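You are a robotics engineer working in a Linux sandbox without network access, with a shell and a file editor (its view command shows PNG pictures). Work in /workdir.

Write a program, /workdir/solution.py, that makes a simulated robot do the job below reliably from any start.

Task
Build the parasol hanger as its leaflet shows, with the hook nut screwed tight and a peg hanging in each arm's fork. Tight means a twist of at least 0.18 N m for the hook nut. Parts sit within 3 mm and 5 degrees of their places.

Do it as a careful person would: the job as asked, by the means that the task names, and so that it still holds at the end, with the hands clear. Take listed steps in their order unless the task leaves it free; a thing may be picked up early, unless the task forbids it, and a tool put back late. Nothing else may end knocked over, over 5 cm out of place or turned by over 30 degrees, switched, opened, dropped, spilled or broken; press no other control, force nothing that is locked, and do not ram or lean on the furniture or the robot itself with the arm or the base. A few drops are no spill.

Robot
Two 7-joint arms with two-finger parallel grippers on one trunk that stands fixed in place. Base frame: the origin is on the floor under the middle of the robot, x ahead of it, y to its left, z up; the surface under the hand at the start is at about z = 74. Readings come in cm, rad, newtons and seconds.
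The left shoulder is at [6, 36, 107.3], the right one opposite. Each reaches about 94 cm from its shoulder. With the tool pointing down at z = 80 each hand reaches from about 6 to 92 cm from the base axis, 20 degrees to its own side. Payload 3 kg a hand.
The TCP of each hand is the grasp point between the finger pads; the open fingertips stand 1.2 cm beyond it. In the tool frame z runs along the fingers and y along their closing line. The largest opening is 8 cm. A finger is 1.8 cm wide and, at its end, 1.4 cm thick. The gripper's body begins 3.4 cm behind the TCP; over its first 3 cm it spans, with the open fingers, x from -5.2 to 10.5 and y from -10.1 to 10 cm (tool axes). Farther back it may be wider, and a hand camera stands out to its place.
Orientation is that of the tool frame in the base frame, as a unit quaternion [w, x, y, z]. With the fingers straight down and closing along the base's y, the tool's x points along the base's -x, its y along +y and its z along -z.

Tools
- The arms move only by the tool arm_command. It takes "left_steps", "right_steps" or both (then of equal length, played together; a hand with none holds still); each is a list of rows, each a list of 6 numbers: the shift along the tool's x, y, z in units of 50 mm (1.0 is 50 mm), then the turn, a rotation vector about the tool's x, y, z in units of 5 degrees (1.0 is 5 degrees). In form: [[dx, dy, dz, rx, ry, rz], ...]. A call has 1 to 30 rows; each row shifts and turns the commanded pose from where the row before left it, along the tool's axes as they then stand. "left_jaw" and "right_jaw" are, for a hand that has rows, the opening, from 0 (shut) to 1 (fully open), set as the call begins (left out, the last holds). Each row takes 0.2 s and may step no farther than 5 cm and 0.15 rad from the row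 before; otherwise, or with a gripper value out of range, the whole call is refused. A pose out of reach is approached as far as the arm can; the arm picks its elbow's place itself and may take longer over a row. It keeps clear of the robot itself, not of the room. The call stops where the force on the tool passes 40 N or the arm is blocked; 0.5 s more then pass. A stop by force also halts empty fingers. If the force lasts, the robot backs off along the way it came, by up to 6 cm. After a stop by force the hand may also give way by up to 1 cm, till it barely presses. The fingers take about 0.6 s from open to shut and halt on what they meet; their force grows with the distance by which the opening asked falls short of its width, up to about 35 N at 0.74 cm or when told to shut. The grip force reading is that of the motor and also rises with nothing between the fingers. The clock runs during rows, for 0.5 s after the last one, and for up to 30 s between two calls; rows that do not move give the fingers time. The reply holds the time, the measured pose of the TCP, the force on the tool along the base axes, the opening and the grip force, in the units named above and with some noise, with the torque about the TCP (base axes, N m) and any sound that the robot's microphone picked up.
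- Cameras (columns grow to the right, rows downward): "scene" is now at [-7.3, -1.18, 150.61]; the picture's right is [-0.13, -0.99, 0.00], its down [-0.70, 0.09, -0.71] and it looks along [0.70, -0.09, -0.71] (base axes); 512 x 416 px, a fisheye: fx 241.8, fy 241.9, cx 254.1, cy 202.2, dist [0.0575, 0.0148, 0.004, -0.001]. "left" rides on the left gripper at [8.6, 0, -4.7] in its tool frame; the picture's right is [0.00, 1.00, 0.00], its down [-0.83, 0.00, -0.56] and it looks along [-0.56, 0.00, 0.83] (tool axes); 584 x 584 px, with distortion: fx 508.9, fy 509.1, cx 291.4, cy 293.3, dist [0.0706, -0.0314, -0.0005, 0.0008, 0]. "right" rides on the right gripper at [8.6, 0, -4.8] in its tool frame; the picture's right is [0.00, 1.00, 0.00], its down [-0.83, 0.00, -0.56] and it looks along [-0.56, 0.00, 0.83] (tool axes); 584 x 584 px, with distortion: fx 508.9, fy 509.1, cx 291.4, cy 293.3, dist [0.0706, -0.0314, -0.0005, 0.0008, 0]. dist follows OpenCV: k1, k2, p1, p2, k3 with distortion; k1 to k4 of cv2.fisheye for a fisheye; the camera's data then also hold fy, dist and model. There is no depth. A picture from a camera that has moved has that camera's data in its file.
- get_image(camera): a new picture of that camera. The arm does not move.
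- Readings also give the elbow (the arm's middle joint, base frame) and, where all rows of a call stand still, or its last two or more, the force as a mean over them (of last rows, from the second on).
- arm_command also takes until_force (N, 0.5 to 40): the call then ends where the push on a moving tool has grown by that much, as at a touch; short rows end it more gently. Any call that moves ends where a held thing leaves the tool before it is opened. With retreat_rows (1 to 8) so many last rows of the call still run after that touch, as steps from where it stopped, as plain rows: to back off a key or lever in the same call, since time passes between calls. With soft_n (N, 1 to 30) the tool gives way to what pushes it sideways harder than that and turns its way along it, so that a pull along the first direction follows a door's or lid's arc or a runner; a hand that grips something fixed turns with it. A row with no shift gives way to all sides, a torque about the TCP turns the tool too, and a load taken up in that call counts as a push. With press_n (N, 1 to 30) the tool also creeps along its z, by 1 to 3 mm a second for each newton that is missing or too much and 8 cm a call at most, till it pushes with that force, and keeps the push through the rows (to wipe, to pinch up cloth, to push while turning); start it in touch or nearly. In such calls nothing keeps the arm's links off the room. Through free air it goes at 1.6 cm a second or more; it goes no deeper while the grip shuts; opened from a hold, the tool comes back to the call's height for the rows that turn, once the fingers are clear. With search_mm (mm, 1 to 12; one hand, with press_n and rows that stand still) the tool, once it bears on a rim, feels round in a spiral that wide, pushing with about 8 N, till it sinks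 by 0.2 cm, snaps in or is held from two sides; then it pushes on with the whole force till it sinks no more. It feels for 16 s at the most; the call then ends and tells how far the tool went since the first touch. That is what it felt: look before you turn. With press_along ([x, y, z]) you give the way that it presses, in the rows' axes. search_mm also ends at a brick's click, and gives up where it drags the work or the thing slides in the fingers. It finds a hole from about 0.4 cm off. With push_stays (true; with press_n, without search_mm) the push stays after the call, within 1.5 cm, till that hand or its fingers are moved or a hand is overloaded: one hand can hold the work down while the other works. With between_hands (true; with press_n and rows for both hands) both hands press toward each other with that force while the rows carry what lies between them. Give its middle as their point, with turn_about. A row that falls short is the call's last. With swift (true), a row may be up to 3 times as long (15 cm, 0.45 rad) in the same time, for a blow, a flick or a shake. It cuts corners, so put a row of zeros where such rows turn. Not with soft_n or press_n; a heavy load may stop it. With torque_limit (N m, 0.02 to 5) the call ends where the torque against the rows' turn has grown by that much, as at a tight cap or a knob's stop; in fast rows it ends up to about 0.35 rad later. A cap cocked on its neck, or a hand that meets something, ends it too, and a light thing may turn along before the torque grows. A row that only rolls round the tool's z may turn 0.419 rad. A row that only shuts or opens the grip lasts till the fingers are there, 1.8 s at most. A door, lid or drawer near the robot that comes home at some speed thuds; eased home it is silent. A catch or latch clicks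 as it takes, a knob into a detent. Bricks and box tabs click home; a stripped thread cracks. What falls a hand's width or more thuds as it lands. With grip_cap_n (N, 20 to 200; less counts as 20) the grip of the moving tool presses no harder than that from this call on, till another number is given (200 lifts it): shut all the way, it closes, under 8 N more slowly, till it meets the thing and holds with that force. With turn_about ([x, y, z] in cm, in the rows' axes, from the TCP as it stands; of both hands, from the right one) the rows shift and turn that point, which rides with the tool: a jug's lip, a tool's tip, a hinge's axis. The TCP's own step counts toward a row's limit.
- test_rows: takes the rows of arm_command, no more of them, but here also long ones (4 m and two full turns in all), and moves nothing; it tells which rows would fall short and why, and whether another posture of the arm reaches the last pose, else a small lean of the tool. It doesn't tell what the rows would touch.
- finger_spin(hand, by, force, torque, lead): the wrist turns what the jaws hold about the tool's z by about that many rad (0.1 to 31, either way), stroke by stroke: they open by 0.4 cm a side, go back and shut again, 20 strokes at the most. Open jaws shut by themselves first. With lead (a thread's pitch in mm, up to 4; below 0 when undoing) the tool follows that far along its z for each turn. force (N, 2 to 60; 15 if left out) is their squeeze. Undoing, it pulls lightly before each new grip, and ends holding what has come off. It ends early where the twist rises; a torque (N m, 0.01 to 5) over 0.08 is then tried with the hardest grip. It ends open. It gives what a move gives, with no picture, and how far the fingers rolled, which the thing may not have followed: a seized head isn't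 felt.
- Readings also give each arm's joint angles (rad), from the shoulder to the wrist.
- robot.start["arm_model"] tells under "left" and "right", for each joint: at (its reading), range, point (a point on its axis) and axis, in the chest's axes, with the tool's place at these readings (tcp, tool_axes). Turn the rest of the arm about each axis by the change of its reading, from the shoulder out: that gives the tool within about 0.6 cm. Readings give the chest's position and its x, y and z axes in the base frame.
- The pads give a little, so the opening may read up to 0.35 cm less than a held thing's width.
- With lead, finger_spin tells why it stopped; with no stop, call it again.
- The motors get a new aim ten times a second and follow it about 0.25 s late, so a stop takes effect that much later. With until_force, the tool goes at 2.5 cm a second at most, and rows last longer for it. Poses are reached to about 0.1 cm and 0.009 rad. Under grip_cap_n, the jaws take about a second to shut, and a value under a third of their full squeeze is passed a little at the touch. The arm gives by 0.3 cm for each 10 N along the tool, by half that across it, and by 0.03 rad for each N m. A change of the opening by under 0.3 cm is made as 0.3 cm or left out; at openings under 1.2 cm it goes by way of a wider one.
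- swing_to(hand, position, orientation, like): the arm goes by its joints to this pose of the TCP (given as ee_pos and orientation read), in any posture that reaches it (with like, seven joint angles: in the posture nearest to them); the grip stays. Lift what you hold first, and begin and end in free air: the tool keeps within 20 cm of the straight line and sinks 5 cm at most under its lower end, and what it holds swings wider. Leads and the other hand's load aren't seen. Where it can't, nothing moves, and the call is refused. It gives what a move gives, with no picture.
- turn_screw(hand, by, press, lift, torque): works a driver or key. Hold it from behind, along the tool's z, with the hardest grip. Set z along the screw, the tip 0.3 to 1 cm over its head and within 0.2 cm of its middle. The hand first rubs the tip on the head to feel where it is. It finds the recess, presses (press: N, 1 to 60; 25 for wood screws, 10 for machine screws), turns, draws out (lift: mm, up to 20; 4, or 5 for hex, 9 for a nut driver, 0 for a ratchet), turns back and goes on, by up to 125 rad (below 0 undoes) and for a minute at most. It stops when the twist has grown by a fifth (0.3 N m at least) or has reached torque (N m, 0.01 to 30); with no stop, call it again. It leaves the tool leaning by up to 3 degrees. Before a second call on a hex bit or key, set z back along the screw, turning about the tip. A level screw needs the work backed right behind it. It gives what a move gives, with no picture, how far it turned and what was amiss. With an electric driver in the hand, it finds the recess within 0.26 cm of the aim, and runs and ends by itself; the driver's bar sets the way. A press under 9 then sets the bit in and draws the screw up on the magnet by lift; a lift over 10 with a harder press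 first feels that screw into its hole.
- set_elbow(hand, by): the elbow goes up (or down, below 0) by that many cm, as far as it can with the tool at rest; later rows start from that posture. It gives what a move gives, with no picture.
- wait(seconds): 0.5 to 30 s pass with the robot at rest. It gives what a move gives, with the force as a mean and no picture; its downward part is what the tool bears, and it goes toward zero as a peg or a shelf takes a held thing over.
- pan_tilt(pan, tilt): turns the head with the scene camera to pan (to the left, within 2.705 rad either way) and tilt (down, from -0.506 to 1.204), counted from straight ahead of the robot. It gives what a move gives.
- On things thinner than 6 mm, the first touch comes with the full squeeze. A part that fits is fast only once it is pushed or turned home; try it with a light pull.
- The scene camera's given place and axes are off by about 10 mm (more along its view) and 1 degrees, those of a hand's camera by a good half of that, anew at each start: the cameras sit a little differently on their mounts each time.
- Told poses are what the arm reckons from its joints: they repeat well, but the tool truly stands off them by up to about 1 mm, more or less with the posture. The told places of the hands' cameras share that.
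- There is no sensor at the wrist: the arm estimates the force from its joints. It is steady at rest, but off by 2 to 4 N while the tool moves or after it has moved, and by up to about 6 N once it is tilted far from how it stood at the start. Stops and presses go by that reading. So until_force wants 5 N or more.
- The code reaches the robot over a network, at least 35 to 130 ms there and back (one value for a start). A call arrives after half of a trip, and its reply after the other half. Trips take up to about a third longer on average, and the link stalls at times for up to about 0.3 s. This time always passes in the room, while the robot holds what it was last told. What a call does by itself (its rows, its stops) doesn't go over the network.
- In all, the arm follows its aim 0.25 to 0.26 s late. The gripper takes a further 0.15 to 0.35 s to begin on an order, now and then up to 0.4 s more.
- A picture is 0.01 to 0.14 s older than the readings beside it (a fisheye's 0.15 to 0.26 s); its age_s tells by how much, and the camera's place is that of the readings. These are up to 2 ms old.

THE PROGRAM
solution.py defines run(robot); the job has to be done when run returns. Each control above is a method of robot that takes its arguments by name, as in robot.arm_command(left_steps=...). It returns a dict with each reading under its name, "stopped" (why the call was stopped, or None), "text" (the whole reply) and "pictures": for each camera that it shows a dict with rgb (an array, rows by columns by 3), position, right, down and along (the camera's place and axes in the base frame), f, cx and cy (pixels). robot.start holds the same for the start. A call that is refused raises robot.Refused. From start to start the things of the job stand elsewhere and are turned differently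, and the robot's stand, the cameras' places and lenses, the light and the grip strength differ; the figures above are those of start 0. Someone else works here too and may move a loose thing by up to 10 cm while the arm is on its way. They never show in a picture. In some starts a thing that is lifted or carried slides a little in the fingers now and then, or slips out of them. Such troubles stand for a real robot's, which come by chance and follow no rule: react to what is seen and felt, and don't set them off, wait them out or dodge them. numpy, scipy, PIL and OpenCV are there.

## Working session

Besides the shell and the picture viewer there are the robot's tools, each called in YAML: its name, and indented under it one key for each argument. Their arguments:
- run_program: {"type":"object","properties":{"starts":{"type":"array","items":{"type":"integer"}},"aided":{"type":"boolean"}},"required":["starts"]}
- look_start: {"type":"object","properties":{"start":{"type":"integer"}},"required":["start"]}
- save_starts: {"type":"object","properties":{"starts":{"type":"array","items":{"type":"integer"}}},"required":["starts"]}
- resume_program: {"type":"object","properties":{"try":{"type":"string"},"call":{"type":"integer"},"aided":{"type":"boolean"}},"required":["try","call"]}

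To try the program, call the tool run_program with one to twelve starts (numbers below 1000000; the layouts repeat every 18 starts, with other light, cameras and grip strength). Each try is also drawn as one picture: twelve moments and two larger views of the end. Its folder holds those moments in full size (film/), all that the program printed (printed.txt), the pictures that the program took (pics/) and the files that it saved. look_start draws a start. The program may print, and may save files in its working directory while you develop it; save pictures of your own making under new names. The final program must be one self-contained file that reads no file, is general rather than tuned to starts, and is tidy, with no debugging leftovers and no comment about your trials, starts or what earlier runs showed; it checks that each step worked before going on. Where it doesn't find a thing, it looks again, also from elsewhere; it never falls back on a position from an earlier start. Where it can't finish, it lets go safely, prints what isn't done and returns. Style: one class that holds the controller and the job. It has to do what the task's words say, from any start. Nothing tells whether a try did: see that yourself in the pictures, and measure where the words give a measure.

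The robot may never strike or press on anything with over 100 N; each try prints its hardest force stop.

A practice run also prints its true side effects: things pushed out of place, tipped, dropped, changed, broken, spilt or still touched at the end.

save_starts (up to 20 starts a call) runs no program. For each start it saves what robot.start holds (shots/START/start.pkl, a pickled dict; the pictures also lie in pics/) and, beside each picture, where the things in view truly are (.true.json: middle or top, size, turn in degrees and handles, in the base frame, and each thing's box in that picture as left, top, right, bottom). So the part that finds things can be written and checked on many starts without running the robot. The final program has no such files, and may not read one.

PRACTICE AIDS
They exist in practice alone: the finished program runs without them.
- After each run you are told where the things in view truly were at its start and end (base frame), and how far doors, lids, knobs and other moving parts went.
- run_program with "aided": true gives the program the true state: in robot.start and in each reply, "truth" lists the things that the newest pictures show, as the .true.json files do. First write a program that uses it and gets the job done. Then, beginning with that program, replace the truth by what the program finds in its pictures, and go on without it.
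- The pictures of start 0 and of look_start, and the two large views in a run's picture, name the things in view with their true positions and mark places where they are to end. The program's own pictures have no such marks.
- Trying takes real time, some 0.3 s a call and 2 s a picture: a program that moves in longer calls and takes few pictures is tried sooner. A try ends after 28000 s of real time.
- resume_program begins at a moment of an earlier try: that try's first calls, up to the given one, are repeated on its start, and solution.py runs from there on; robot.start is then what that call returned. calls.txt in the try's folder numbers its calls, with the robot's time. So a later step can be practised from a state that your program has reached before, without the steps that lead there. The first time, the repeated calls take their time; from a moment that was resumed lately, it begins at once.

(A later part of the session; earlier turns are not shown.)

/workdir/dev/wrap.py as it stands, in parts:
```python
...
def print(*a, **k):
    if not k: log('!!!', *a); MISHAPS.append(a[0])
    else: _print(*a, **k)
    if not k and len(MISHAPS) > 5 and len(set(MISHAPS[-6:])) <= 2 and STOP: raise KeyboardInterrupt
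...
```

run_program:
  starts: [208,209,210,211,212,213,214,215]

```text
start 208: the program ran to its end; ended at 1622 s after 862 calls; force stops 0; side effects: none; picture: runs/033_start208/film.png
truly, at the start (base frame, cm): parasol post middle [73.0, 24.6, 83.1], turned -42.0 degrees; parasol hub middle [37.3, 18.5, 75.2], turned -90.0 degrees; locking disc middle [76.2, 6.1, 74.4], turned 83.0 degrees; parasol arm middle [37.6, 34.6, 75.1], turned 10.0 degrees; hanging peg middle [68.2, -17.9, 78.6], turned -71.0 degrees; parasol arm middle [45.5, 27.9, 75.4], turned -178.0 degrees; hanging peg middle [69.6, -21.9, 78.6], turned -71.0 degrees; parasol arm middle [82.2, 31.5, 75.1], turned 15.0 degrees; hanging peg middle [70.9, -25.8, 78.6], turned -71.0 degrees; parasol arm middle [37.2, 3.8, 75.1], turned -100.0 degrees; hanging peg middle [72.3, -29.8, 78.6], turned -71.0 degrees; parasol arm middle [42.8, 6.4, 75.1], turned -96.0 degrees; hanging peg middle [72.4, -16.5, 78.6], turned -71.0 degrees; parasol arm middle [47.2, -24.3, 75.9], turned 111.0 degrees; hanging peg middle [73.7, -20.4, 78.6], turned -71.0 degrees; parasol arm middle [47.4, -15.9, 75.9], turned -67.0 degrees
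truly, at the end (base frame, cm): parasol post middle [61.0, 6.0, 84.3], turned 180.0 degrees; parasol hub middle [61.0, 6.0, 90.2], turned -90.0 degrees; locking disc middle [61.0, 6.0, 91.8], turned 75.0 degrees; parasol arm middle [52.4, 6.0, 90.5], turned 180.0 degrees; hanging peg middle [46.7, 6.0, 88.9], turned 180.0 degrees; parasol arm middle [61.1, 14.6, 90.5], turned 89.0 degrees; hanging peg middle [51.0, 16.3, 88.9], turned -46.0 degrees; parasol arm middle [60.9, -2.6, 90.5], turned -90.0 degrees; hanging peg middle [60.9, -8.4, 88.9], turned 89.0 degrees; parasol arm middle [55.0, 12.1, 90.5], turned 134.0 degrees; hanging peg middle [61.2, 20.4, 88.9], turned -91.0 degrees; parasol arm middle [67.0, -0.1, 90.5], turned -45.0 degrees; hanging peg middle [51.0, -3.9, 88.9], turned -136.0 degrees; parasol arm middle [69.6, 5.9, 90.5], turned -1.0 degrees; hanging peg middle [71.2, -4.2, 88.9], turned 134.0 degrees; parasol arm middle [54.9, 0.0, 90.5], turned -135.0 degrees

start 209: the program ran to its end; ended at 1435 s after 779 calls; force stops 0; side effects: none; picture: runs/033_start209/film.png
truly, at the start (base frame, cm): parasol post middle [75.6, 17.5, 83.1], turned 82.0 degrees; parasol hub middle [41.4, 25.8, 75.2], turned -109.0 degrees; locking disc middle [74.4, -6.1, 74.4], turned -6.0 degrees; parasol arm middle [67.3, 25.0, 75.4], turned 18.0 degrees; hanging peg middle [72.1, -20.8, 78.6], turned -95.0 degrees; parasol arm middle [75.4, 5.9, 75.1], turned -65.0 degrees; hanging peg middle [71.8, -25.0, 78.6], turned -95.0 degrees; parasol arm middle [58.4, 40.6, 75.4], turned 67.0 degrees; hanging peg middle [71.4, -29.1, 78.6], turned -95.0 degrees; parasol arm middle [40.0, 6.2, 75.1], turned -55.0 degrees; hanging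 peg middle [71.0, -33.3, 78.6], turned -95.0 degrees; parasol arm middle [48.0, -20.0, 75.9], turned 76.0 degrees; hanging peg middle [76.5, -21.1, 78.6], turned -95.0 degrees; parasol arm middle [57.3, -32.1, 75.9], turned -37.0 degrees; hanging peg middle [76.1, -25.3, 78.6], turned -95.0 degrees; parasol arm middle [60.8, -10.6, 75.1], turned -10.0 degrees
truly, at the end (base frame, cm): parasol hub middle [61.0, 1.0, 90.2], turned 179.0 degrees; locking disc middle [61.0, 1.0, 91.8], turned -88.0 degrees; parasol arm middle [52.5, 1.2, 90.5], turned 178.0 degrees; hanging peg middle [71.1, -8.9, 88.9], turned -46.0 degrees; parasol arm middle [69.6, 1.0, 90.5], turned 0.0 degrees; hanging peg middle [46.9, 1.3, 88.9], turned -2.0 degrees; parasol arm middle [67.2, 7.0, 90.5], turned 44.0 degrees; hanging peg middle [75.4, 0.9, 88.9], turned 179.0 degrees; parasol arm middle [54.8, -4.9, 90.5], turned -136.0 degrees; hanging peg middle [51.2, 11.4, 88.9], turned 134.0 degrees; parasol arm middle [55.1, 7.2, 90.5], turned 134.0 degrees; hanging peg middle [61.3, 15.5, 88.9], turned -91.0 degrees; parasol arm middle [67.1, -5.0, 90.5], turned -45.0 degrees; hanging peg middle [50.8, -8.8, 88.9], turned -136.0 degrees; parasol arm middle [61.2, 9.6, 90.5], turned 89.0 degrees; hanging peg middle [60.9, -13.1, 88.9], turned -92.0 degrees

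start 210: the program ran to its end; ended at 1607 s after 827 calls; force stops 0; side effects: none; picture: runs/033_start210/film.png
truly, at the start (base frame, cm): parasol post middle [79.4, 35.1, 83.1], turned -17.0 degrees; parasol hub middle [75.1, -10.5, 75.2], turned -89.0 degrees; locking disc middle [62.8, 29.0, 74.4], turned 150.0 degrees; parasol arm middle [46.0, 12.1, 75.9], turned 105.0 degrees; hanging peg middle [67.3, -24.8, 78.6], turned -102.0 degrees; parasol arm middle [37.1, -1.0, 75.1], turned -27.0 degrees; hanging peg middle [66.4, -28.9, 78.6], turned -102.0 degrees; parasol arm middle [55.3, 25.8, 75.9], turned 52.0 degrees; hanging peg middle [65.5, -33.0, 78.6], turned -102.0 degrees; parasol arm middle [58.3, 11.6, 75.4], turned -6.0 degrees; hanging peg middle [64.6, -37.1, 78.6], turned -102.0 degrees; parasol arm middle [35.2, -38.9, 75.1], turned -9.0 degrees; hanging peg middle [71.6, -25.7, 78.6], turned -102.0 degrees; parasol arm middle [78.3, -31.4, 75.1], turned 82.0 degrees; hanging peg middle [70.7, -29.8, 78.6], turned -102.0 degrees; parasol arm middle [53.4, -37.6, 75.9], turned -85.0 degrees
truly, at the end (base frame, cm): parasol post middle [61.0, -9.0, 84.3], turned -180.0 degrees; parasol hub middle [61.0, -9.0, 90.2], turned 0.0 degrees; locking disc middle [61.0, -9.0, 91.8], turned -47.0 degrees; parasol arm middle [52.4, -8.8, 90.5], turned 179.0 degrees; hanging peg middle [60.9, -23.2, 88.9], turned 89.0 degrees; parasol arm middle [67.1, -15.1, 90.5], turned -45.0 degrees; hanging peg middle [50.9, -18.9, 88.9], turned 44.0 degrees; parasol arm middle [67.1, -3.0, 90.5], turned 44.0 degrees; hanging peg middle [61.2, 5.3, 88.9], turned -91.0 degrees; parasol arm middle [69.6, -9.0, 90.5], turned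 0.0 degrees; hanging peg middle [46.9, -8.6, 88.9], turned -1.0 degrees; parasol arm middle [54.9, -15.0, 90.5], turned -136.0 degrees; hanging peg middle [71.0, -19.0, 88.9], turned -46.0 degrees; parasol arm middle [61.1, -0.4, 90.5], turned 89.0 degrees; hanging peg middle [75.4, -9.0, 88.9], turned -179.0 degrees; parasol arm middle [55.0, -2.8, 90.5], turned 134.0 degrees

start 211: the program ran to its end; ended at 1633 s after 837 calls; force stops 0; side effects: none; picture: runs/033_start211/film.png
truly, at the start (base frame, cm): parasol post middle [81.2, 3.1, 83.1], turned -178.0 degrees; parasol hub middle [65.3, 28.8, 75.2], turned 5.0 degrees; locking disc middle [91.5, 24.0, 74.4], turned -138.0 degrees; parasol arm middle [52.2, 3.6, 75.1], turned -176.0 degrees; hanging peg middle [77.6, -28.6, 78.6], turned -80.0 degrees; parasol arm middle [78.8, 13.3, 75.1], turned 10.0 degrees; hanging peg middle [78.3, -32.8, 78.6], turned -80.0 degrees; parasol arm middle [65.3, 15.1, 75.9], turned 90.0 degrees; hanging peg middle [79.0, -36.9, 78.6], turned -80.0 degrees; parasol arm middle [53.2, -8.7, 75.1], turned 9.0 degrees; hanging peg middle [79.7, -41.1, 78.6], turned -80.0 degrees; parasol arm middle [59.4, -35.7, 75.9], turned 89.0 degrees; hanging peg middle [81.9, -27.9, 78.6], turned -80.0 degrees; parasol arm middle [40.4, -24.5, 75.1], turned 105.0 degrees; hanging peg middle [82.6, -32.0, 78.6], turned -80.0 degrees; parasol arm middle [67.7, -33.8, 75.9], turned -132.0 degrees
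truly, at the end (base frame, cm): parasol post middle [71.0, -9.0, 84.3], turned 180.0 degrees; parasol hub middle [71.0, -9.0, 90.2], turned -91.0 degrees; locking disc middle [71.0, -9.0, 91.8], turned 156.0 degrees; parasol arm middle [62.5, -8.7, 90.5], turned 178.0 degrees; hanging peg middle [81.6, 0.6, 88.9], turned -137.0 degrees; parasol arm middle [71.4, -0.5, 90.5], turned 88.0 degrees; hanging peg middle [70.8, -23.3, 88.9], turned 88.0 degrees; parasol arm middle [76.9, -15.3, 90.5], turned -47.0 degrees; hanging peg middle [61.3, 1.2, 88.9], turned -47.0 degrees; parasol arm middle [65.2, -2.8, 90.5], turned 133.0 degrees; hanging peg middle [60.6, -19.0, 88.9], turned 44.0 degrees; parasol arm middle [70.9, -17.6, 90.5], turned -91.0 degrees; hanging peg middle [85.3, -9.7, 88.9], turned 178.0 degrees; parasol arm middle [64.8, -14.9, 90.5], turned -137.0 degrees; hanging peg middle [80.9, -19.6, 88.9], turned -47.0 degrees; parasol arm middle [79.6, -9.4, 90.5], turned -3.0 degrees

start 212: the program ran to its end; ended at 2602 s after 1337 calls; force stops 0; side effects: none; picture: runs/033_start212/film.png
truly, at the start (base frame, cm): parasol post middle [70.4, 7.7, 83.1], turned 153.0 degrees; parasol hub middle [46.0, 1.3, 75.2], turned -1.0 degrees; locking disc middle [73.9, -4.6, 74.4], turned -9.0 degrees; parasol arm middle [39.6, 28.4, 75.1], turned 29.0 degrees; hanging peg middle [69.5, -20.2, 78.6], turned -108.0 degrees; parasol arm middle [33.3, 7.1, 75.1], turned -144.0 degrees; hanging peg middle [68.1, -24.2, 78.6], turned -108.0 degrees; parasol arm middle [49.4, 29.0, 75.8], turned -86.0 degrees; hanging peg middle [66.8, -28.2, 78.6], turned -108.0 degrees; parasol arm middle [58.9, 8.0, 75.1], turned -177.0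 degrees; hanging peg middle [65.5, -32.2, 78.6], turned -108.0 degrees; parasol arm middle [35.1, -8.6, 75.1], turned 170.0 degrees; hanging peg middle [73.6, -21.6, 78.6], turned -108.0 degrees; parasol arm middle [38.4, -23.6, 75.1], turned 119.0 degrees; hanging peg middle [72.3, -25.6, 78.6], turned -108.0 degrees; parasol arm middle [55.1, -25.7, 75.9], turned -95.0 degrees
truly, at the end (base frame, cm): parasol post middle [61.0, -4.0, 84.3], turned 0.0 degrees; parasol hub middle [61.0, -4.0, 90.2], turned -180.0 degrees; locking disc middle [61.0, -4.0, 91.8], turned 144.0 degrees; parasol arm middle [55.0, 2.1, 90.5], turned 135.0 degrees; hanging peg middle [71.1, -13.9, 88.8], turned 135.0 degrees; parasol arm middle [67.1, 2.0, 90.5], turned 45.0 degrees; hanging peg middle [61.1, -18.3, 88.8], turned 90.0 degrees; parasol arm middle [52.5, -4.0, 90.5], turned 180.0 degrees; hanging peg middle [50.9, -14.1, 88.9], turned -136.0 degrees; parasol arm middle [61.1, -12.6, 90.5], turned -90.0 degrees; hanging peg middle [50.9, 6.2, 88.9], turned 136.0 degrees; parasol arm middle [67.1, -10.1, 90.5], turned -45.0 degrees; hanging peg middle [61.2, 10.4, 88.9], turned 90.0 degrees; parasol arm middle [69.6, -4.1, 90.5], turned -1.0 degrees; hanging peg middle [75.3, -4.1, 88.9], turned 0.0 degrees; parasol arm middle [54.9, -10.1, 90.5], turned -135.0 degrees
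Mishap: the arm slipped out of the right hand
Mishap: the nut slipped out of the right hand
Mishap: the arm slipped out of the left hand
Mishap: the hub is slipping in the right hand
Mishap: the hub slipped out of the right hand
Mishap: the arm slipped out of the left hand
Mishap: the arm needs another grip than was planned
Mishap: the arm cannot be passed to the other hand
Mishap: the arm did not stay where it was put
Mishap: the disc is slipping in the left hand
Mishap: the disc slipped out of the left hand

start 213: the program ran to its end; ended at 1991 s after 1059 calls; force stops 0; side effects: none; picture: runs/033_start213/film.png
truly, at the start (base frame, cm): parasol post middle [65.9, 26.5, 83.1], turned -136.0 degrees; parasol hub middle [84.2, 30.5, 75.2], turned -42.0 degrees; locking disc middle [44.2, 4.3, 74.4], turned -83.0 degrees; parasol arm middle [47.5, 31.4, 75.9], turned 86.0 degrees; hanging peg middle [71.8, -8.1, 78.6], turned -85.0 degrees; parasol arm middle [57.2, 18.1, 75.1], turned -5.0 degrees; hanging peg middle [72.2, -12.3, 78.6], turned -85.0 degrees; parasol arm middle [38.9, 22.9, 75.1], turned 58.0 degrees; hanging peg middle [72.6, -16.5, 78.6], turned -85.0 degrees; parasol arm middle [58.2, 30.7, 75.9], turned 86.0 degrees; hanging peg middle [72.9, -20.7, 78.6], turned -85.0 degrees; parasol arm middle [46.3, -32.4, 75.1], turned -161.0 degrees; hanging peg middle [76.2, -7.7, 78.6], turned -85.0 degrees; parasol arm middle [43.9, 11.9, 75.1], turned 179.0 degrees; hanging peg middle [76.6, -11.9, 78.6], turned -85.0 degrees; parasol arm middle [34.4, -7.7, 75.1], turned -119.0 degrees
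truly, at the end (base frame, cm): parasol post middle [61.0, 6.0, 84.3], turned 90.0 degrees; parasol hub middle [61.0, 6.0, 90.2], turned 180.0 degrees; locking disc middle [61.0, 6.0, 91.8], turned 87.0 degrees; parasol arm middle [61.1, 14.5, 90.5], turned 89.0 degrees; hanging peg middle [71.1, 16.1, 88.9], turned 56.0 degrees; parasol arm middle [67.1, -0.1, 90.5], turned -45.0 degrees; hanging peg middle [50.9, -4.1, 88.9], turned -135.0 degrees; parasol arm middle [61.0, -2.6, 90.5], turned -90.0 degrees; hanging peg middle [51.0, 16.1, 88.9], turned 135.0 degrees; parasol arm middle [52.4, 6.1, 90.5], turned 179.0 degrees; hanging peg middle [46.8, 6.2, 88.9], turned 180.0 degrees; parasol arm middle [69.6, 5.9, 90.5], turned 0.0 degrees; hanging peg middle [71.2, -4.1, 88.9], turned 135.0 degrees; parasol arm middle [67.1, 12.0, 90.5], turned 45.0 degrees; hanging peg middle [61.0, -8.2, 88.9], turned -91.0 degrees; parasol arm middle [54.9, -0.1, 90.5], turned -135.0 degrees
Mishap: the arm was missed by the fingers
Mishap: the arm slipped out of the right hand
Not done: 7 of 8 of the part 'peg' known to be home

start 214: the program ran to its end; ended at 2077 s after 1079 calls; force stops 0; side effects: none; picture: runs/033_start214/film.png
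truly, at the start (base frame, cm): parasol post middle [73.7, 30.1, 83.1], turned -20.0 degrees; parasol hub middle [66.0, 45.5, 75.2], turned 7.0 degrees; locking disc middle [71.1, 21.0, 74.4], turned -94.0 degrees; parasol arm middle [33.4, 13.6, 75.1], turned 118.0 degrees; hanging peg middle [76.7, -8.4, 78.6], turned -94.0 degrees; parasol arm middle [80.5, 9.6, 75.1], turned -68.0 degrees; hanging peg middle [76.4, -12.6, 78.6], turned -94.0 degrees; parasol arm middle [54.4, 38.9, 75.6], turned 93.0 degrees; hanging peg middle [76.1, -16.8, 78.6], turned -94.0 degrees; parasol arm middle [46.6, 9.7, 75.1], turned -122.0 degrees; hanging peg middle [75.9, -21.0, 78.6], turned -94.0 degrees; parasol arm middle [43.9, -6.5, 75.1], turned 126.0 degrees; hanging peg middle [81.1, -8.7, 78.6], turned -94.0 degrees; parasol arm middle [61.2, -8.7, 75.9], turned 154.0 degrees; hanging peg middle [80.8, -12.9, 78.6], turned -94.0 degrees; parasol arm middle [68.6, -21.1, 75.9], turned -109.0 degrees
truly, at the end (base frame, cm): parasol hub middle [66.1, 6.0, 90.2], turned -90.0 degrees; locking disc middle [66.1, 6.0, 91.8], turned 105.0 degrees; parasol arm middle [57.5, 5.9, 90.5], turned -179.0 degrees; hanging peg middle [51.8, 5.7, 88.9], turned 1.0 degrees; parasol arm middle [72.3, 0.1, 90.5], turned -43.0 degrees; hanging peg middle [80.2, 6.5, 88.9], turned 1.0 degrees; parasol arm middle [74.6, 6.2, 90.5], turned 2.0 degrees; hanging peg middle [66.3, -8.2, 88.9], turned -89.0 degrees; parasol arm middle [66.0, 14.6, 90.5], turned 90.0 degrees; hanging peg middle [55.9, 16.0, 88.9], turned -44.0 degrees; parasol arm middle [60.1, -0.2, 90.5], turned -134.0 degrees; hanging peg middle [76.0, 16.1, 88.9], turned -134.0 degrees; parasol arm middle [59.9,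 12.0, 90.5], turned 136.0 degrees; hanging peg middle [76.6, -3.8, 88.9], turned 137.0 degrees; parasol arm middle [66.2, -2.5, 90.5], turned -89.0 degrees; hanging peg middle [66.0, 20.4, 88.9], turned -90.0 degrees
Mishap: the nut needs another grip than was planned
Mishap: the nut did not stay where it was put
Mishap: the left arm was stopped on its way in

start 215: the program ran to its end; ended at 1534 s after 821 calls; force stops 0; side effects: none; picture: runs/033_start215/film.png
truly, at the start (base frame, cm): parasol post middle [63.5, 32.2, 83.1], turned 176.0 degrees; parasol hub middle [79.3, 19.9, 75.2], turned -96.0 degrees; locking disc middle [71.1, 12.5, 74.4], turned -85.0 degrees; parasol arm middle [36.0, 20.8, 75.1], turned 173.0 degrees; hanging peg middle [70.7, -25.1, 78.6], turned -87.0 degrees; parasol arm middle [46.6, -12.5, 75.1], turned 1.0 degrees; hanging peg middle [70.9, -29.3, 78.6], turned -87.0 degrees; parasol arm middle [50.6, -2.1, 75.1], turned 88.0 degrees; hanging peg middle [71.1, -33.5, 78.6], turned -87.0 degrees; parasol arm middle [46.9, 23.7, 75.1], turned -85.0 degrees; hanging peg middle [71.3, -37.7, 78.6], turned -87.0 degrees; parasol arm middle [37.6, -22.1, 75.1], turned 171.0 degrees; hanging peg middle [75.1, -24.9, 78.6], turned -87.0 degrees; parasol arm middle [57.1, -29.6, 75.9], turned -91.0 degrees; hanging peg middle [75.3, -29.1, 78.6], turned -87.0 degrees; parasol arm middle [87.2, -36.1, 75.1], turned -5.0 degrees
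truly, at the end (base frame, cm): parasol post middle [66.0, -4.0, 84.3], turned -90.0 degrees; parasol hub middle [66.0, -4.0, 90.2], turned 90.0 degrees; locking disc middle [66.0, -4.0, 91.8], turned -127.0 degrees; parasol arm middle [60.0, 2.1, 90.5], turned 134.0 degrees; hanging peg middle [56.0, 6.2, 88.9], turned 135.0 degrees; parasol arm middle [74.6, -4.1, 90.5], turned 0.0 degrees; hanging peg middle [66.3, 10.3, 88.9], turned 90.0 degrees; parasol arm middle [72.1, -10.1, 90.5], turned -45.0 degrees; hanging peg middle [76.3, 6.0, 88.9], turned 45.0 degrees; parasol arm middle [66.0, -12.6, 90.5], turned -91.0 degrees; hanging peg middle [56.0, -14.0, 88.9], turned 44.0 degrees; parasol arm middle [57.5, -3.9, 90.5], turned 179.0 degrees; hanging peg middle [51.8, -3.8, 88.9], turned 179.0 degrees; parasol arm middle [59.9, -10.1, 90.5], turned -135.0 degrees; hanging peg middle [65.9, -18.1, 88.9], turned -91.0 degrees; parasol arm middle [66.2, 4.6, 90.5], turned 89.0 degrees
```

View /workdir/runs/033_start213/film.png

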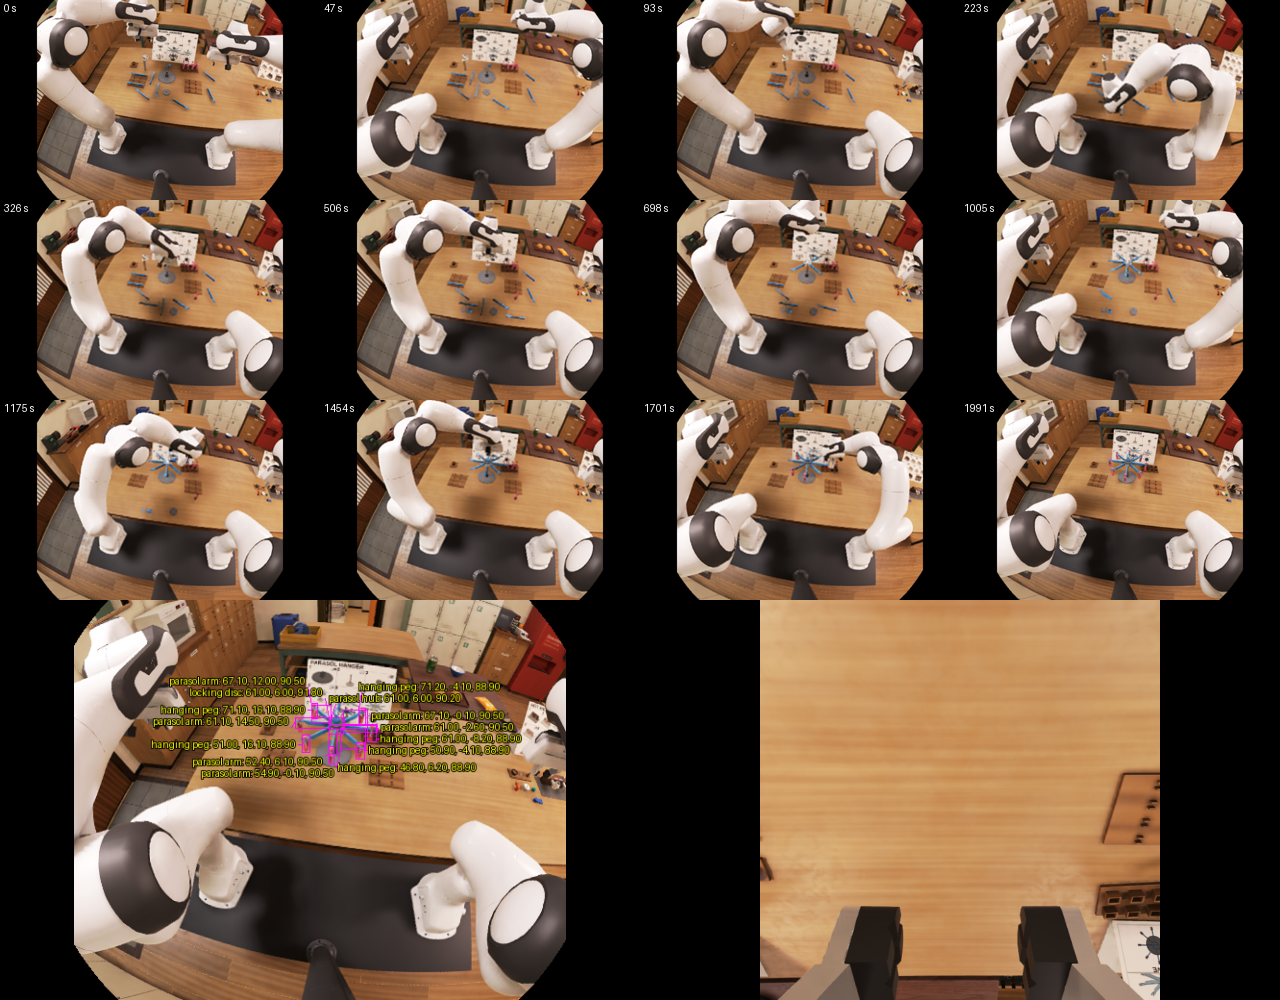

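```bash
cd /workdir && cat src/38_kinds.py && cat src/20_parts.py && ls runs/033_start213 && tail -60 runs/033_start213/calls.txt | cut -c1-220
```

```text
# ---------------------------------------------------------------- what is known of each kind of thing

LEANS = (0, 12, 24, 36)    # degrees about the closing line; above 0 the camera rises
SKEWS = list(product((0, -15, 15, -30, 30), (0, -8, 8, -15, 15, -22, 22), (0,)))
ASIDES = list(product((0, -15, 15), (0, -8, 8), (-1, 1)))


def level(step, period=360):
    return [turn(Z, angle)[:3, 0] for angle in range(0, period, step)]


def grips(tips, approach, closings, width, leans=LEANS, cost=0.0):
    """Ways to hold a part, as tool poses in its frame; tips is where the fingertips end.

    entry is the pose in which the fingers shut, and pose the one in which they then hold the part.
    """
    result = []
    for closing, lean in product(closings, leans):
        sin, cos = np.sin(np.radians(abs(lean))), np.cos(np.radians(lean))
        dip = max(0.9 * sin + 1.2 * cos, 1.35 * sin + 0.7 * cos)
        pose = (frame(tips, np.column_stack([np.cross(closing, approach), closing, approach]))
                @ shift(z=-dip) @ turn(Y, lean))
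        result.append(Record(pose=pose, entry=pose, width=width, opening=min(width + 1.8, 8),
                             cost=cost + (lean / 20) ** 2))
    return result


def handle(point, closings, width, depth, gap=0.8, short=0.0, cost=0.5):
    """A place to lift a part by: the fingertips go that deep past the point, with that gap on either side.

    In a narrow place the part itself may stop them that much short.
    """
    return Record(point=point, closings=np.vstack([closings, np.negative(closings)]), width=width, depth=depth,
                  gap=gap, short=short, cost=cost)


def carrying_grips(thing, skews=SKEWS[:1]):
    """Ways to lift a thing by its handles from above, however it lies.

    A skew is a yaw and a roll (degrees) of the closing line off the handle's own, and a side to
    which the wide open hand stands off. The fingers then turn or slide the thing as they shut,
    which lets the wide hand into tight places.
    """
    up, skin, result = thing.pose[2, :3], thing.kind.model.skin, []
    floor = min(thing.kind.model.corners @ up)
    for place in thing.kind.handles:
        slopes = np.abs(place.closings @ up)
        for closing, (yaw, roll, side) in product(place.closings[slopes < min(slopes.min() + 0.02, 0.4)], skews):
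            line = apply(turn(up, yaw) @ turn(unit(np.cross(up, closing)), roll), closing)
            nearest = place.closings[(place.closings @ line).argmax()]
            mismatch = angle_between(line, nearest)
            least = min(place.width + 2 * place.gap + mismatch / 20, 8)
            opening = 8 if side else least
            depth = min(place.depth, place.point @ up - floor - 0.2 - (least / 2 + 1.4) * abs(line @ up))
            approach = unit(line * (line @ up) - up)
            for grip in grips(place.point + depth * approach, approach, [line], place.width, (0, 12, 24, 36, 48),
                              place.cost + mismatch / 5):
                grip.pose = turn(unit(np.cross(line, nearest)), mismatch, place.point) @ grip.entry
                sweep = [(grip.entry @ shift(y=side * (span - least) / 2), span)
                         for span in np.linspace(least, opening, 1 + 4 * abs(side))]
                grip.entry, grip.opening = sweep[-1]
                if depth > 0.1 and all(hand_room(apply(inv(tool), skin + place.short * approach), span) > 0
                                       for tool, span in sweep):
                    result.append(grip)
    return result


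def make_kinds():
    """For each kind: its model, how it lies, how it is held, and its seats in the parent part.

    A seat's way lists the offsets from it through which the part comes. At the first, the part's
    nose is caught in the parent. At the last, or that far aside where the part would hide its seat,
    the camera measures the part against its parent. play is how far (cm, degrees) a part that is
    home may seem to be off its seat, proof the share of its outline that a picture has to show, and
    twins and spins are the poses and turns in which it looks much the same.
    """
    def kind(name, count, model, rests, lean=2, proof=0.42, fallen=(), **more):
        usual = {"twins": (), "spins": (), "nose": (0, 0, 0), "push": 0.1, "aside": 0, "play": (0.45, 5)}
        return name, Record(name=name, count=count, model=model, colour=model.tint or "pale", proof=proof,
                            rests=[rest(model, *way) for way in rests], fallen=[rest(model, *way) for way in fallen],
                            spread=(1, 1, 0.5, lean, lean, 10), **{**usual, **more})

    def turned(seat, step):
        return [seat @ turn(Z, angle) for angle in range(0, 360, step)]

    def above(*heights):
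        return [shift(z=height) for height in heights]

    upright = np.eye(4)
    post, peg, nut = post_model(), peg_model(), nut_model()
    return dict([
        kind("leaflet", 1, leaflet_model(), []),
        kind("foot", 1, foot_model(), [(upright, 15, 90, [lathe((8, 0.9))])], 0.3),
        kind("arm", 8, arm_model(), [(turn(X, roll), 6) for roll in (0, 90, -90)], 6, 0.36, [(turn(X, 180), 6)],
             grips=grips((4, 0, 0.95), -Z, [Y], 0.6) + grips((6, 0, 0.95), -Z, [Y], 0.6, cost=1),
             handles=[handle((x, 0, 1.45), [Y], 0.6, 0.5) for x in (2.2, 4.5, 7, 9.3)]
             + [handle((0.3, 0, 1.45), [Y], 1.03, 0.5), handle((12, 0, 1.85), [Y], 1.58, 0.9, cost=3)]
             + [handle((x, 0, 1.02), [Z], 1.96, 1) for x in (2, 5.5, 8.6)],
             twins=[turn(X, 180, (0, 0, 1.02))], parent="hub", push=0.05, play=(0.45, 8),
             way=[shift(z=1.1), shift(0.1, 0, 2.35), shift(0.1, 0, 3.4)],
             seats=[[turn(Z, angle) @ shift(1.5, 0, 0.32)] for angle in range(0, 360, 45)]),
        kind("nut", 1, nut, [(turn(X, 99.8) @ turn(Z, 10),), (turn(X, 99.8) @ turn(Z, 170),),
                             (upright, 30, 360, nut.pieces[:1])], 6, 0.33,
             grips=grips((0, 0, 5.45), -Z, [Y, -Y], 0.66, [0]),
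             handles=[handle((0, 0, 0.85), level(3, 180), 3, 1), handle((0, 0, 6.5), [Y], 0.66, 1.1)]
             + [handle((0, 0, 5.14), [turn(Y, angle)[:3, 0]], 3.8, 1) for angle in range(-45, 46, 15)]
             + [handle((0, y, 1), [Z], 2, 0.35, cost=2) for y in (1, -1)]
             + [handle((0, 0, 6.68), [Z], 0.75, 0.3, 0.25, 0.5, 5)],
             twins=[turn(Z, 180)], spins=range(15, 360, 15), parent="disc", play=(0.5, 180),
             way=above(0.5, 1.5, 4), seats=[turned(shift(z=0.88), 30)]),
        kind("peg", 8, peg, [(upright, 30, 180, peg.pieces[:1])], 3, 0.3, [(turn(X, 90),), (turn(Y, 86),)],
             grips=grips((0, 0, 6.5), -Z, level(30), 1.5, (0, 20, 40, 55)),
             handles=[handle((0, 0, 1.3), [X], 1.48, 1), handle((0, 0, 1.3), [Y], 1.2, 1)],
             twins=[turn(Z, angle) for angle in (45, 90, 135)], parent="arm",
             nose=(0, 0, 6), push=-0.1, aside=3, play=(0.3, 5),
             way=[shift(z=0.65), shift(3, 0, 0.65), shift(3, 0, 7.5)], seats=[turned(shift(12.72, 0, -4.35), 180)]),
        kind("disc", 1, disc_model(), [(upright, 1, 1)], proof=0.5,
             grips=grips((0, 0, 0.25), -Z, level(30), 5.8), handles=[handle((0, 0, 0.44), level(10, 180), 5.8, 0.3)],
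             parent="hub", way=above(1.1, 2.35, 5.5), seats=[turned(shift(z=2.4), 45)]),
        kind("hub", 1, hub_model(), [(upright, 15, 90, [lathe((2.8, 2))]), (turn(X, 180), 15, 90, [lathe((2.9, 0))])],
             grips=grips((0, 0, 0.55), -Z, level(45), 5.42), handles=[handle((0, 0, 1.3), level(15, 180), 5.7, 0.7)],
             twins=[turn(Z, 45)] + turned(turn(X, 180, (0, 0, 1.2)), 45)[:2],
             parent="post", way=above(1.3, 4.8, 7.5), seats=[turned(shift(z=13.8), 90)]),
        kind("post", 1, post, [(upright, 30, 90, post.pieces[:1])], 1, fallen=[(turn(X, 86), 6)],
             grips=grips((0, 0, 13.95), -Z, level(90), 1.4), handles=[handle((0, 0, 7), [X, Y], 1.4, 1)],
             twins=[turn(Z, 45)], parent="foot", way=above(2.9, 4.35, 6), seats=[turned(shift(z=1.15), 90)]),
    ])


# ---------------------------------------------------------------- the parts

def around(piece, count):
    return [apply(turn(Z, 360 * k / count), piece) for k in range(count)]


def foot_model():
    wall = [(s * x, x, z) for s in (1, -1)
            for x, z in ((1.43, 0.84), (1.43, 4.98), (0.92, 4.98), (0.72, 4.78), (0.72, 0.84))]
    return solid([lathe((8, 0), (7.8, 0.84), (1.5, 1.1), sides=96)] + around(np.array(wall), 4))


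def post_model():
    return solid([lathe((1.6, 13.3), (1.6, 13.8)), square((0.55, 0), (0.7, 0.15), (0.7, 13.4)),
                  square((0.7, 13.7), (0.7, 15.95), (0.5, 16.15)),
                  lathe((0.4, 16), (0.4, 18.1), (0.32, 18.2), sides=24)])


def hub_model():
    slant, corner = np.tan(np.pi / 8), 1 / np.cos(np.pi / 8)
    half_tooth = np.array([point for inner, gap, z in ((2.05, 0.32, 0.36), (2.05, 0.32, 2.2), (2.185, 0.455, 2.4))
                           for point in ((inner, gap, z), (inner, inner * slant, z),
                                         (2.71, gap, z), (2.71, 2.71 * slant, z))])
    core = apply(turn(Z, 22.5), lathe((1.43 * corner, 0.36), (1.43 * corner, 2.2), (1.295 * corner, 2.4), sides=8))
    hole = np.vstack(around(np.array([(0.728, 0.728, 2.4)]), 4))
    return solid([lathe((2.94, 0), (2.94, 0.36)), core] + around(half_tooth, 8) + around(half_tooth * (1, -1, 1), 8),
                 [(hole, Z), (hole * (1, 1, 0), -Z)])


def arm_model():
    web = np.vstack([box((0.475, 9.45), (-0.3, 0.3), (0.04,)), box((0.475, 11.28), (-0.3, 0.3), (2,)),
                     box((11.28,), (-0.3, 0.3), (1.52,))])
    tip = np.vstack([box((13.47,), (0.3, 0.79), (1.52, 2)), box((14.17,), (0.54, 0.79), (1.78, 2.26))])
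    return solid([web, box((0, 0.575), (-0.517, 0.517), (0.08, 2)), box((11.28, 12.37), (-0.79, 0.79), (1.52, 2))]
                 + mirrored(box((12.27, 13.47), (0.3, 0.79), (1.52, 2)), Y) + mirrored(tip, Y), tint="blue")


def disc_model():
    return solid([lathe((2.9, 0), (2.9, 0.88), sides=64)],
                 [(lathe((0.45, 0.88), sides=24), Z), (lathe((0.45, 0), sides=24), -Z)])


def nut_model():
    hook = [(0, 0, 1.9), (0, 0, 3.16)] + [(-1.58 * np.cos(a), 0, 5.14 + 1.58 * np.sin(a))
                                          for a in np.radians(np.linspace(-47, 186, 11))]
    return solid([lathe((1.5, 0), (1.5, 1.48), (1.27, 2))] + [rod(a, b, 0.33) for a, b in zip(hook, hook[1:])],
                 [(lathe((0.43, 0), sides=24), -Z)], tint="blue")


def peg_model():
    leg = np.vstack([box((0.05, 0.74), (-0.6, 0.6), (2.2,)), box((0.7, 1.05), (-0.6, 0.6), (4.7,))])
    return solid([lathe((0.77, 6.35), (0.77, 7.4), (0.6, 7.6), sides=24), lathe((0.24, 2.2), (0.24, 6.45), sides=16),
                  box((-0.74, 0.74), (-0.6, 0.6), (0, 2.3))] + mirrored(leg, X), tint="pink")


def leaflet_model():
    return solid([np.vstack([box((0, 19.3), (-21, 21), (0,)), box((14.5,), (-21, 21), (26.5,))])])


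calls.txt
film
film.png
pics
printed.txt
solution.py
1000 1895.0 s get_image
1001 1897.4 s arm_command
1002 1898.6 s arm_command
1003 1899.6 s arm_command
1004 1900.8 s arm_command
1005 1901.9 s wait
1006 1902.0 s get_image
1007 1903.4 s wait
1008 1904.4 s arm_command
1009 1910.7 s swing_to
1010 1911.8 s wait
1011 1911.9 s get_image
1012 1913.5 s arm_command
1013 1915.9 s arm_command
1014 1917.1 s arm_command
1015 1918.7 s arm_command
1016 1920.0 s arm_command
1017 1921.8 s swing_to
1018 1923.4 s swing_to
1019 1925.1 s swing_to
1020 1926.8 s swing_to
1021 1928.5 s swing_to
1022 1929.5 s arm_command
1023 1931.9 s arm_command
1024 1933.0 s wait
1025 1933.1 s get_image
1026 1937.1 s arm_command
1027 1941.3 s arm_command
1028 1943.5 s arm_command
1029 1944.6 s wait
1030 1944.7 s get_image
1031 1947.1 s arm_command
1032 1948.3 s arm_command
1033 1949.5 s arm_command
1034 1950.8 s arm_command
1035 1951.8 s wait
1036 1951.9 s get_image
1037 1953.4 s wait
1038 1955.5 s swing_to
1039 1957.7 s swing_to
1040 1959.9 s swing_to
1041 1961.8 s swing_to
1042 1962.9 s wait
1043 1963.0 s get_image
1044 1965.5 s swing_to
1045 1966.6 s wait
1046 1966.7 s get_image
1047 1969.1 s swing_to
1048 1971.3 s swing_to
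1049 1973.0 s swing_to
1050 1974.7 s swing_to
1051 1976.4 s swing_to
1052 1977.5 s wait
1053 1977.6 s get_image
1054 1979.2 s swing_to
1055 1980.8 s swing_to
1056 1981.8 s wait
1057 1981.9 s get_image
1058 1988.3 s swing_to
1059 1990.6 s swing_to
```

```bash
cd /workdir && ls runs/033_start213/pics | grep png | tail -50 | tr '\n' ' '; cat dev/replay.py; cat dev/pegyaw.py
```

```text
587_right.png 591_right.png 594_right.png 601_right.png 617_right.png 621_right.png 626_right.png 634_right.png 648_right.png 657_left.png 672_left.png 677_left.png 683_left.png 691_right.png 705_right.png 710_right.png 715_right.png 722_right.png 733_right.png 738_left.png 753_left.png 757_left.png 802_left.png 807_left.png 819_left.png 822_left.png 827_left.png 833_left.png 839_left.png 848_left.png 853_left.png 862_left.png 871_right.png 884_right.png 889_right.png 895_right.png 901_right.png 907_right.png 920_right.png 925_right.png 931_right.png 938_right.png 950_right.png 955_right.png 960_right.png 966_right.png 973_right.png 986_right.png 991_right.png 997_right.png """helpers: a builder calibrated on the saved pictures of a plain run"""
import json
exec(open('/workdir/dev/state.py').read())
def pic_files(run): return [f for f in sorted(glob.glob(f'/workdir/runs/{run}/pics/*.png'),key=lambda f:int(os.path.basename(f).split('_')[0])) if not os.path.basename(f).startswith('000_')]
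def pic(f): return {**json.load(open(f[:-4]+'.json')),'rgb':cv2.imread(f)[...,::-1].copy()}
class PicRobot(Fake):
    def get_image(s,camera):
        f=s.files.pop(0); assert camera in f,(camera,f); return dict(pictures={camera:pic(f)})
def calibrated(run):
    r=PicRobot(pickle.load(open(f'/workdir/shots/{run.split("start")[1]}/start.pkl','rb'))); r.files=pic_files(run); r.want=0
    b=HangerBuilder(r); V=b.calibrate(); return b,V
def view_of(b,f,width=8):
    h=b.hands['right' in os.path.basename(f)]; p=pic(f); tool=camera_pose(p)@inv(h.told)
    v=make_view(p,tool@h.mount,[(finger_model(width),inv(h.mount))]); v.raw=p['rgb']; v.hand,v.tool=h,tool; return v
def P(T): return '[%.1f %.1f %.1f|%.0f %.0f %.0f]' % (*T[:3, 3], *Rotation.from_matrix(T[:3, :3]).as_euler('xyz', True))
def stock(b):
    for t in b.things: print('  ',t.kind.name,apply(t.pose,t.kind.model.middle).round(1),P(t.pose),'*' if t.seat else '','lost' if t.lost else '')
def is_survey(f):
    j=json.load(open(f[:-4]+'.json')); return j['position'][2]>124 and j['along'][2]<-0.99
def surveys(run):
    out=[[]]
    for f in pic_files(run):
        if is_survey(f) and not (out[-1] and 'right' in out[-1][-1] and 'left' in f): out[-1].append(f)
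        elif out[-1]: out.append([f] if is_survey(f) else [])
    return [o for o in out if o]
def keep(b,f):
    class Pk(pickle.Pickler):
        def persistent_id(s,o): return o.name if isinstance(o,Record) and hasattr(o,'rests') else None
    with open(f,'wb') as o: Pk(o).dump(({k:v for k,v in vars(b).items() if k not in('kinds','robot')},{k:v for k,v in vars(b.robot).items() if k!='start'}))
def restore(f,cls=HangerBuilder):
    class Up(pickle.Unpickler):
        def persistent_load(s,n): return K[n]
    v,r=Up(open(f,'rb')).load(); b=cls.__new__(cls); vars(b).update(v); b.kinds=K; b.robot=PicRobot.__new__(PicRobot); vars(b.robot).update(r); b.out=['']; return b
"""pegyaw.py RUN... : true yaw of each hanging peg against its radial direction, over time"""
import sys,pickle,numpy as np
for r in sys.argv[1:]:
    try: V=pickle.load(open(f'/workdir/runs/{r}/dump.pkl','rb'))['views']
    except Exception as e: print(r,'no dump'); continue
    H={}; ax=None
    for v in V:
        for t in v['truth'] or []:
            if 'post' in t['name'] or 'foot' in t['name']: ax=np.array(t['centre'][:2])
        for t in v['truth'] or []:
            if 'peg' in t['name'] and ax is not None and 88.4<t['centre'][2]<89.1:
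                d=np.array(t['centre'][:2])-ax
                if 13.5<np.linalg.norm(d)<15:
                    a=np.degrees(np.arctan2(d[1],d[0])); k=[x for x in t if 'turn' in x or 'yaw' in x][0]
                    H.setdefault(round(a/45)%8,[]).append((v['call'],round((t[k]-a+90)%180-90)))
    out=[]
    for k,h in sorted(H.items()):
        c=[h[0]]+[b for a,b in zip(h,h[1:]) if abs(a[1]-b[1])>2]
        out.append(str(h[-1][1]) if len(c)==1 else '('+' '.join('%d:%d'%x for x in c)+')')
    print(r,*out)
```

```bash
cd /workdir && awk '$1>=820 && $1<=1000' runs/033_start213/calls.txt | awk '{printf "%s:%s:%s  ", $1,$2,substr($4,1,3)} END {print ""}'; cat runs/033_start213/printed.txt
```

```text
820:1590.7:swi  821:1592.2:swi  822:1593.7:swi  823:1595.2:swi  824:1596.2:arm  825:1598.5:arm  826:1599.5:wai  827:1599.6:get  828:1605.4:arm  829:1607.1:swi  830:1609.5:arm  831:1610.6:wai  832:1610.7:get  833:1615.9:arm  834:1620.1:arm  835:1622.3:arm  836:1623.4:wai  837:1623.5:get  838:1627.3:arm  839:1628.5:arm  840:1629.7:arm  841:1630.9:arm  842:1632.0:wai  843:1632.0:get  844:1633.8:wai  845:1637.4:arm  846:1638.9:arm  847:1643.1:swi  848:1644.2:wai  849:1644.3:get  850:1646.4:arm  851:1648.8:arm  852:1650.0:arm  853:1651.7:arm  854:1653.1:arm  855:1654.7:swi  856:1656.2:swi  857:1657.8:swi  858:1659.3:swi  859:1660.3:arm  860:1662.5:arm  861:1663.6:wai  862:1663.7:get  863:1668.8:arm  864:1673.0:arm  865:1675.2:arm  866:1676.3:wai  867:1676.4:get  868:1679.7:arm  869:1681.0:arm  870:1682.2:arm  871:1683.3:arm  872:1684.4:wai  873:1684.5:get  874:1686.3:wai  875:1688.8:arm  876:1692.6:swi  877:1693.6:arm  878:1695.8:arm  879:1696.9:wai  880:1697.0:get  881:1698.7:arm  882:1701.1:arm  883:1702.3:arm  884:1703.9:arm  885:1705.1:arm  886:1706.6:swi  887:1708.3:swi  888:1709.3:arm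  889:1711.5:arm  890:1712.6:wai  891:1712.7:get  892:1715.6:arm  893:1716.5:swi  894:1718.9:arm  895:1720.0:wai  896:1720.0:get  897:1724.0:arm  898:1728.2:arm  899:1730.4:arm  900:1731.5:wai  901:1731.6:get  902:1734.1:arm  903:1735.3:arm  904:1736.5:arm  905:1737.7:arm  906:1738.8:wai  907:1738.9:get  908:1740.4:wai  909:1742.6:arm  910:1744.3:swi  911:1745.8:swi  912:1748.0:arm  913:1749.1:wai  914:1749.2:get  915:1751.1:arm  916:1753.5:arm  917:1754.8:arm  918:1756.3:arm  919:1758.8:swi  920:1760.5:swi  921:1762.1:swi  922:1763.8:swi  923:1765.4:swi  924:1767.8:arm  925:1770.0:arm  926:1771.1:wai  927:1771.2:get  928:1774.8:arm  929:1779.0:arm  930:1781.3:arm  931:1782.3:wai  932:1782.4:get  933:1784.8:arm  934:1786.0:arm  935:1787.2:arm  936:1788.4:arm  937:1789.5:wai  938:1789.5:get  939:1791.0:wai  940:1793.0:arm  941:1794.7:arm  942:1797.7:swi  943:1800.6:swi  944:1802.8:arm  945:1803.9:wai  946:1804.0:get  947:1805.7:arm  948:1808.1:arm  949:1809.2:arm  950:1810.9:arm  951:1812.0:arm  952:1813.6:swi  953:1816.0:arm  954:1817.1:wai  955:1817.2:get  956:1820.7:arm  957:1821.6:swi  958:1824.8:arm  959:1825.8:wai  960:1825.9:get  961:1830.0:arm  962:1834.2:arm  963:1836.3:arm  964:1837.5:wai  965:1837.5:get  966:1840.3:arm  967:1841.5:arm  968:1842.7:arm  969:1843.9:arm  970:1845.0:wai  971:1845.1:get  972:1846.6:wai  973:1848.2:arm  974:1852.5:swi  975:1853.6:wai  976:1853.7:get  977:1855.4:arm  978:1857.8:arm  979:1859.0:arm  980:1860.6:arm  981:1862.9:swi  982:1864.5:swi  983:1866.2:swi  984:1867.9:swi  985:1869.5:swi  986:1871.2:swi  987:1872.2:arm  988:1874.6:arm  989:1875.7:wai  990:1875.8:get  991:1878.7:arm  992:1879.6:swi  993:1882.0:arm  994:1883.1:wai  995:1883.2:get  996:1887.4:arm  997:1891.6:arm  998:1893.8:arm  999:1894.9:wai  1000:1895.0:get  
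Mishap: the arm was missed by the fingers
Mishap: the arm slipped out of the right hand
Not done: 7 of 8 of the part 'peg' known to be home
```

```bash
cd /workdir && awk '$1>=700 && $1<=830' runs/033_start213/calls.txt | awk '{printf "%s:%s:%s  ", $1,$2,substr($4,1,3)} END {print ""}'; cat > /tmp/a.py <<'EOF'
import glob,os,cv2,numpy as np,json
fs=sorted(glob.glob('/workdir/runs/033_start213/pics/*.png'),key=lambda f:int(os.path.basename(f).split('_')[0]))
fs=[f for f in fs if 750<int(os.path.basename(f).split('_')[0])]
print(len(fs),[os.path.basename(f) for f in fs])
ims=[]
for f in fs[:24]:
    im=cv2.resize(cv2.imread(f),(292,292)); cv2.putText(im,os.path.basename(f)[:-4],(4,18),0,0.6,(0,255,255),2); ims.append(im)
while len(ims)%6: ims.append(np.zeros_like(ims[0]))
cv2.imwrite('/workdir/v/a.png',np.vstack([np.hstack(ims[i:i+6]) for i in range(0,len(ims),6)]))
EOF
python /tmp/a.py
```

```text
700:1321.5:arm  701:1322.7:arm  702:1323.8:wai  703:1323.9:get  704:1330.0:arm  705:1336.6:arm  706:1338.2:arm  707:1344.8:arm  708:1346.4:arm  709:1353.4:arm  710:1354.8:arm  711:1361.4:arm  712:1363.2:arm  713:1369.9:arm  714:1371.3:arm  715:1377.9:arm  716:1379.5:arm  717:1388.5:arm  718:1389.7:arm  719:1396.3:arm  720:1397.7:arm  721:1404.3:arm  722:1405.7:arm  723:1412.3:arm  724:1414.1:arm  725:1421.1:arm  726:1423.0:arm  727:1429.5:arm  728:1430.9:arm  729:1437.5:arm  730:1439.1:arm  731:1445.7:arm  732:1447.3:arm  733:1454.0:arm  734:1455.2:arm  735:1461.8:arm  736:1463.2:arm  737:1466.2:arm  738:1467.8:arm  739:1469.6:arm  740:1471.3:arm  741:1473.3:arm  742:1474.7:arm  743:1475.5:arm  744:1476.7:arm  745:1477.8:wai  746:1477.9:get  747:1479.7:wai  748:1484.5:arm  749:1486.9:swi  750:1488.0:wai  751:1488.1:get  752:1489.6:arm  753:1492.0:arm  754:1493.2:arm  755:1495.0:arm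  756:1496.7:arm  757:1498.3:swi  758:1499.9:swi  759:1501.5:swi  760:1503.0:swi  761:1505.2:arm  762:1506.3:wai  763:1506.4:get  764:1509.6:swi  765:1510.7:wai  766:1510.7:get  767:1514.5:arm  768:1518.7:arm  769:1520.9:arm  770:1522.0:wai  771:1522.0:get  772:1525.2:arm  773:1526.4:arm  774:1527.4:arm  775:1528.6:arm  776:1529.7:wai  777:1529.8:get  778:1531.6:wai  779:1532.9:arm  780:1534.0:swi  781:1535.1:wai  782:1535.2:get  783:1537.0:arm  784:1539.4:arm  785:1540.6:arm  786:1542.0:arm  787:1543.2:arm  788:1544.4:arm  789:1545.7:arm  790:1546.7:wai  791:1546.8:get  792:1548.3:wai  793:1549.6:arm  794:1550.8:swi  795:1551.8:wai  796:1551.9:get  797:1553.8:arm  798:1556.2:arm  799:1557.4:arm  800:1559.0:arm  801:1560.2:arm  802:1561.4:arm  803:1562.6:arm  804:1563.7:wai  805:1563.8:get  806:1565.5:wai  807:1569.5:swi  808:1571.4:swi  809:1572.6:arm  810:1575.1:swi  811:1576.8:swi  812:1578.5:swi  813:1579.5:wai  814:1579.7:get  815:1582.5:arm  816:1584.9:arm  817:1586.1:arm  818:1587.7:arm  819:1589.2:arm  820:1590.7:swi  821:1592.2:swi  822:1593.7:swi  823:1595.2:swi  824:1596.2:arm  825:1598.5:arm  826:1599.5:wai  827:1599.6:get  828:1605.4:arm  829:1607.1:swi  830:1609.5:arm  
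48 ['753_left.png', '757_left.png', '802_left.png', '807_left.png', '819_left.png', '822_left.png', '827_left.png', '833_left.png', '839_left.png', '848_left.png', '853_left.png', '862_left.png', '871_right.png', '884_right.png', '889_right.png', '895_right.png', '901_right.png', '907_right.png', '920_right.png', '925_right.png', '931_right.png', '938_right.png', '950_right.png', '955_right.png', '960_right.png', '966_right.png', '973_right.png', '986_right.png', '991_right.png', '997_right.png', '1006_right.png', '1015_right.png', '1020_right.png', '1025_right.png', '1031_right.png', '1036_right.png', '1050_right.png', '1055_right.png', '1061_right.png', '1067_right.png', '1072_right.png', '1086_right.png', '1091_right.png', '1097_right.png', '1104_left.png', '1107_left.png', '1114_right.png', '1118_right.png']
```

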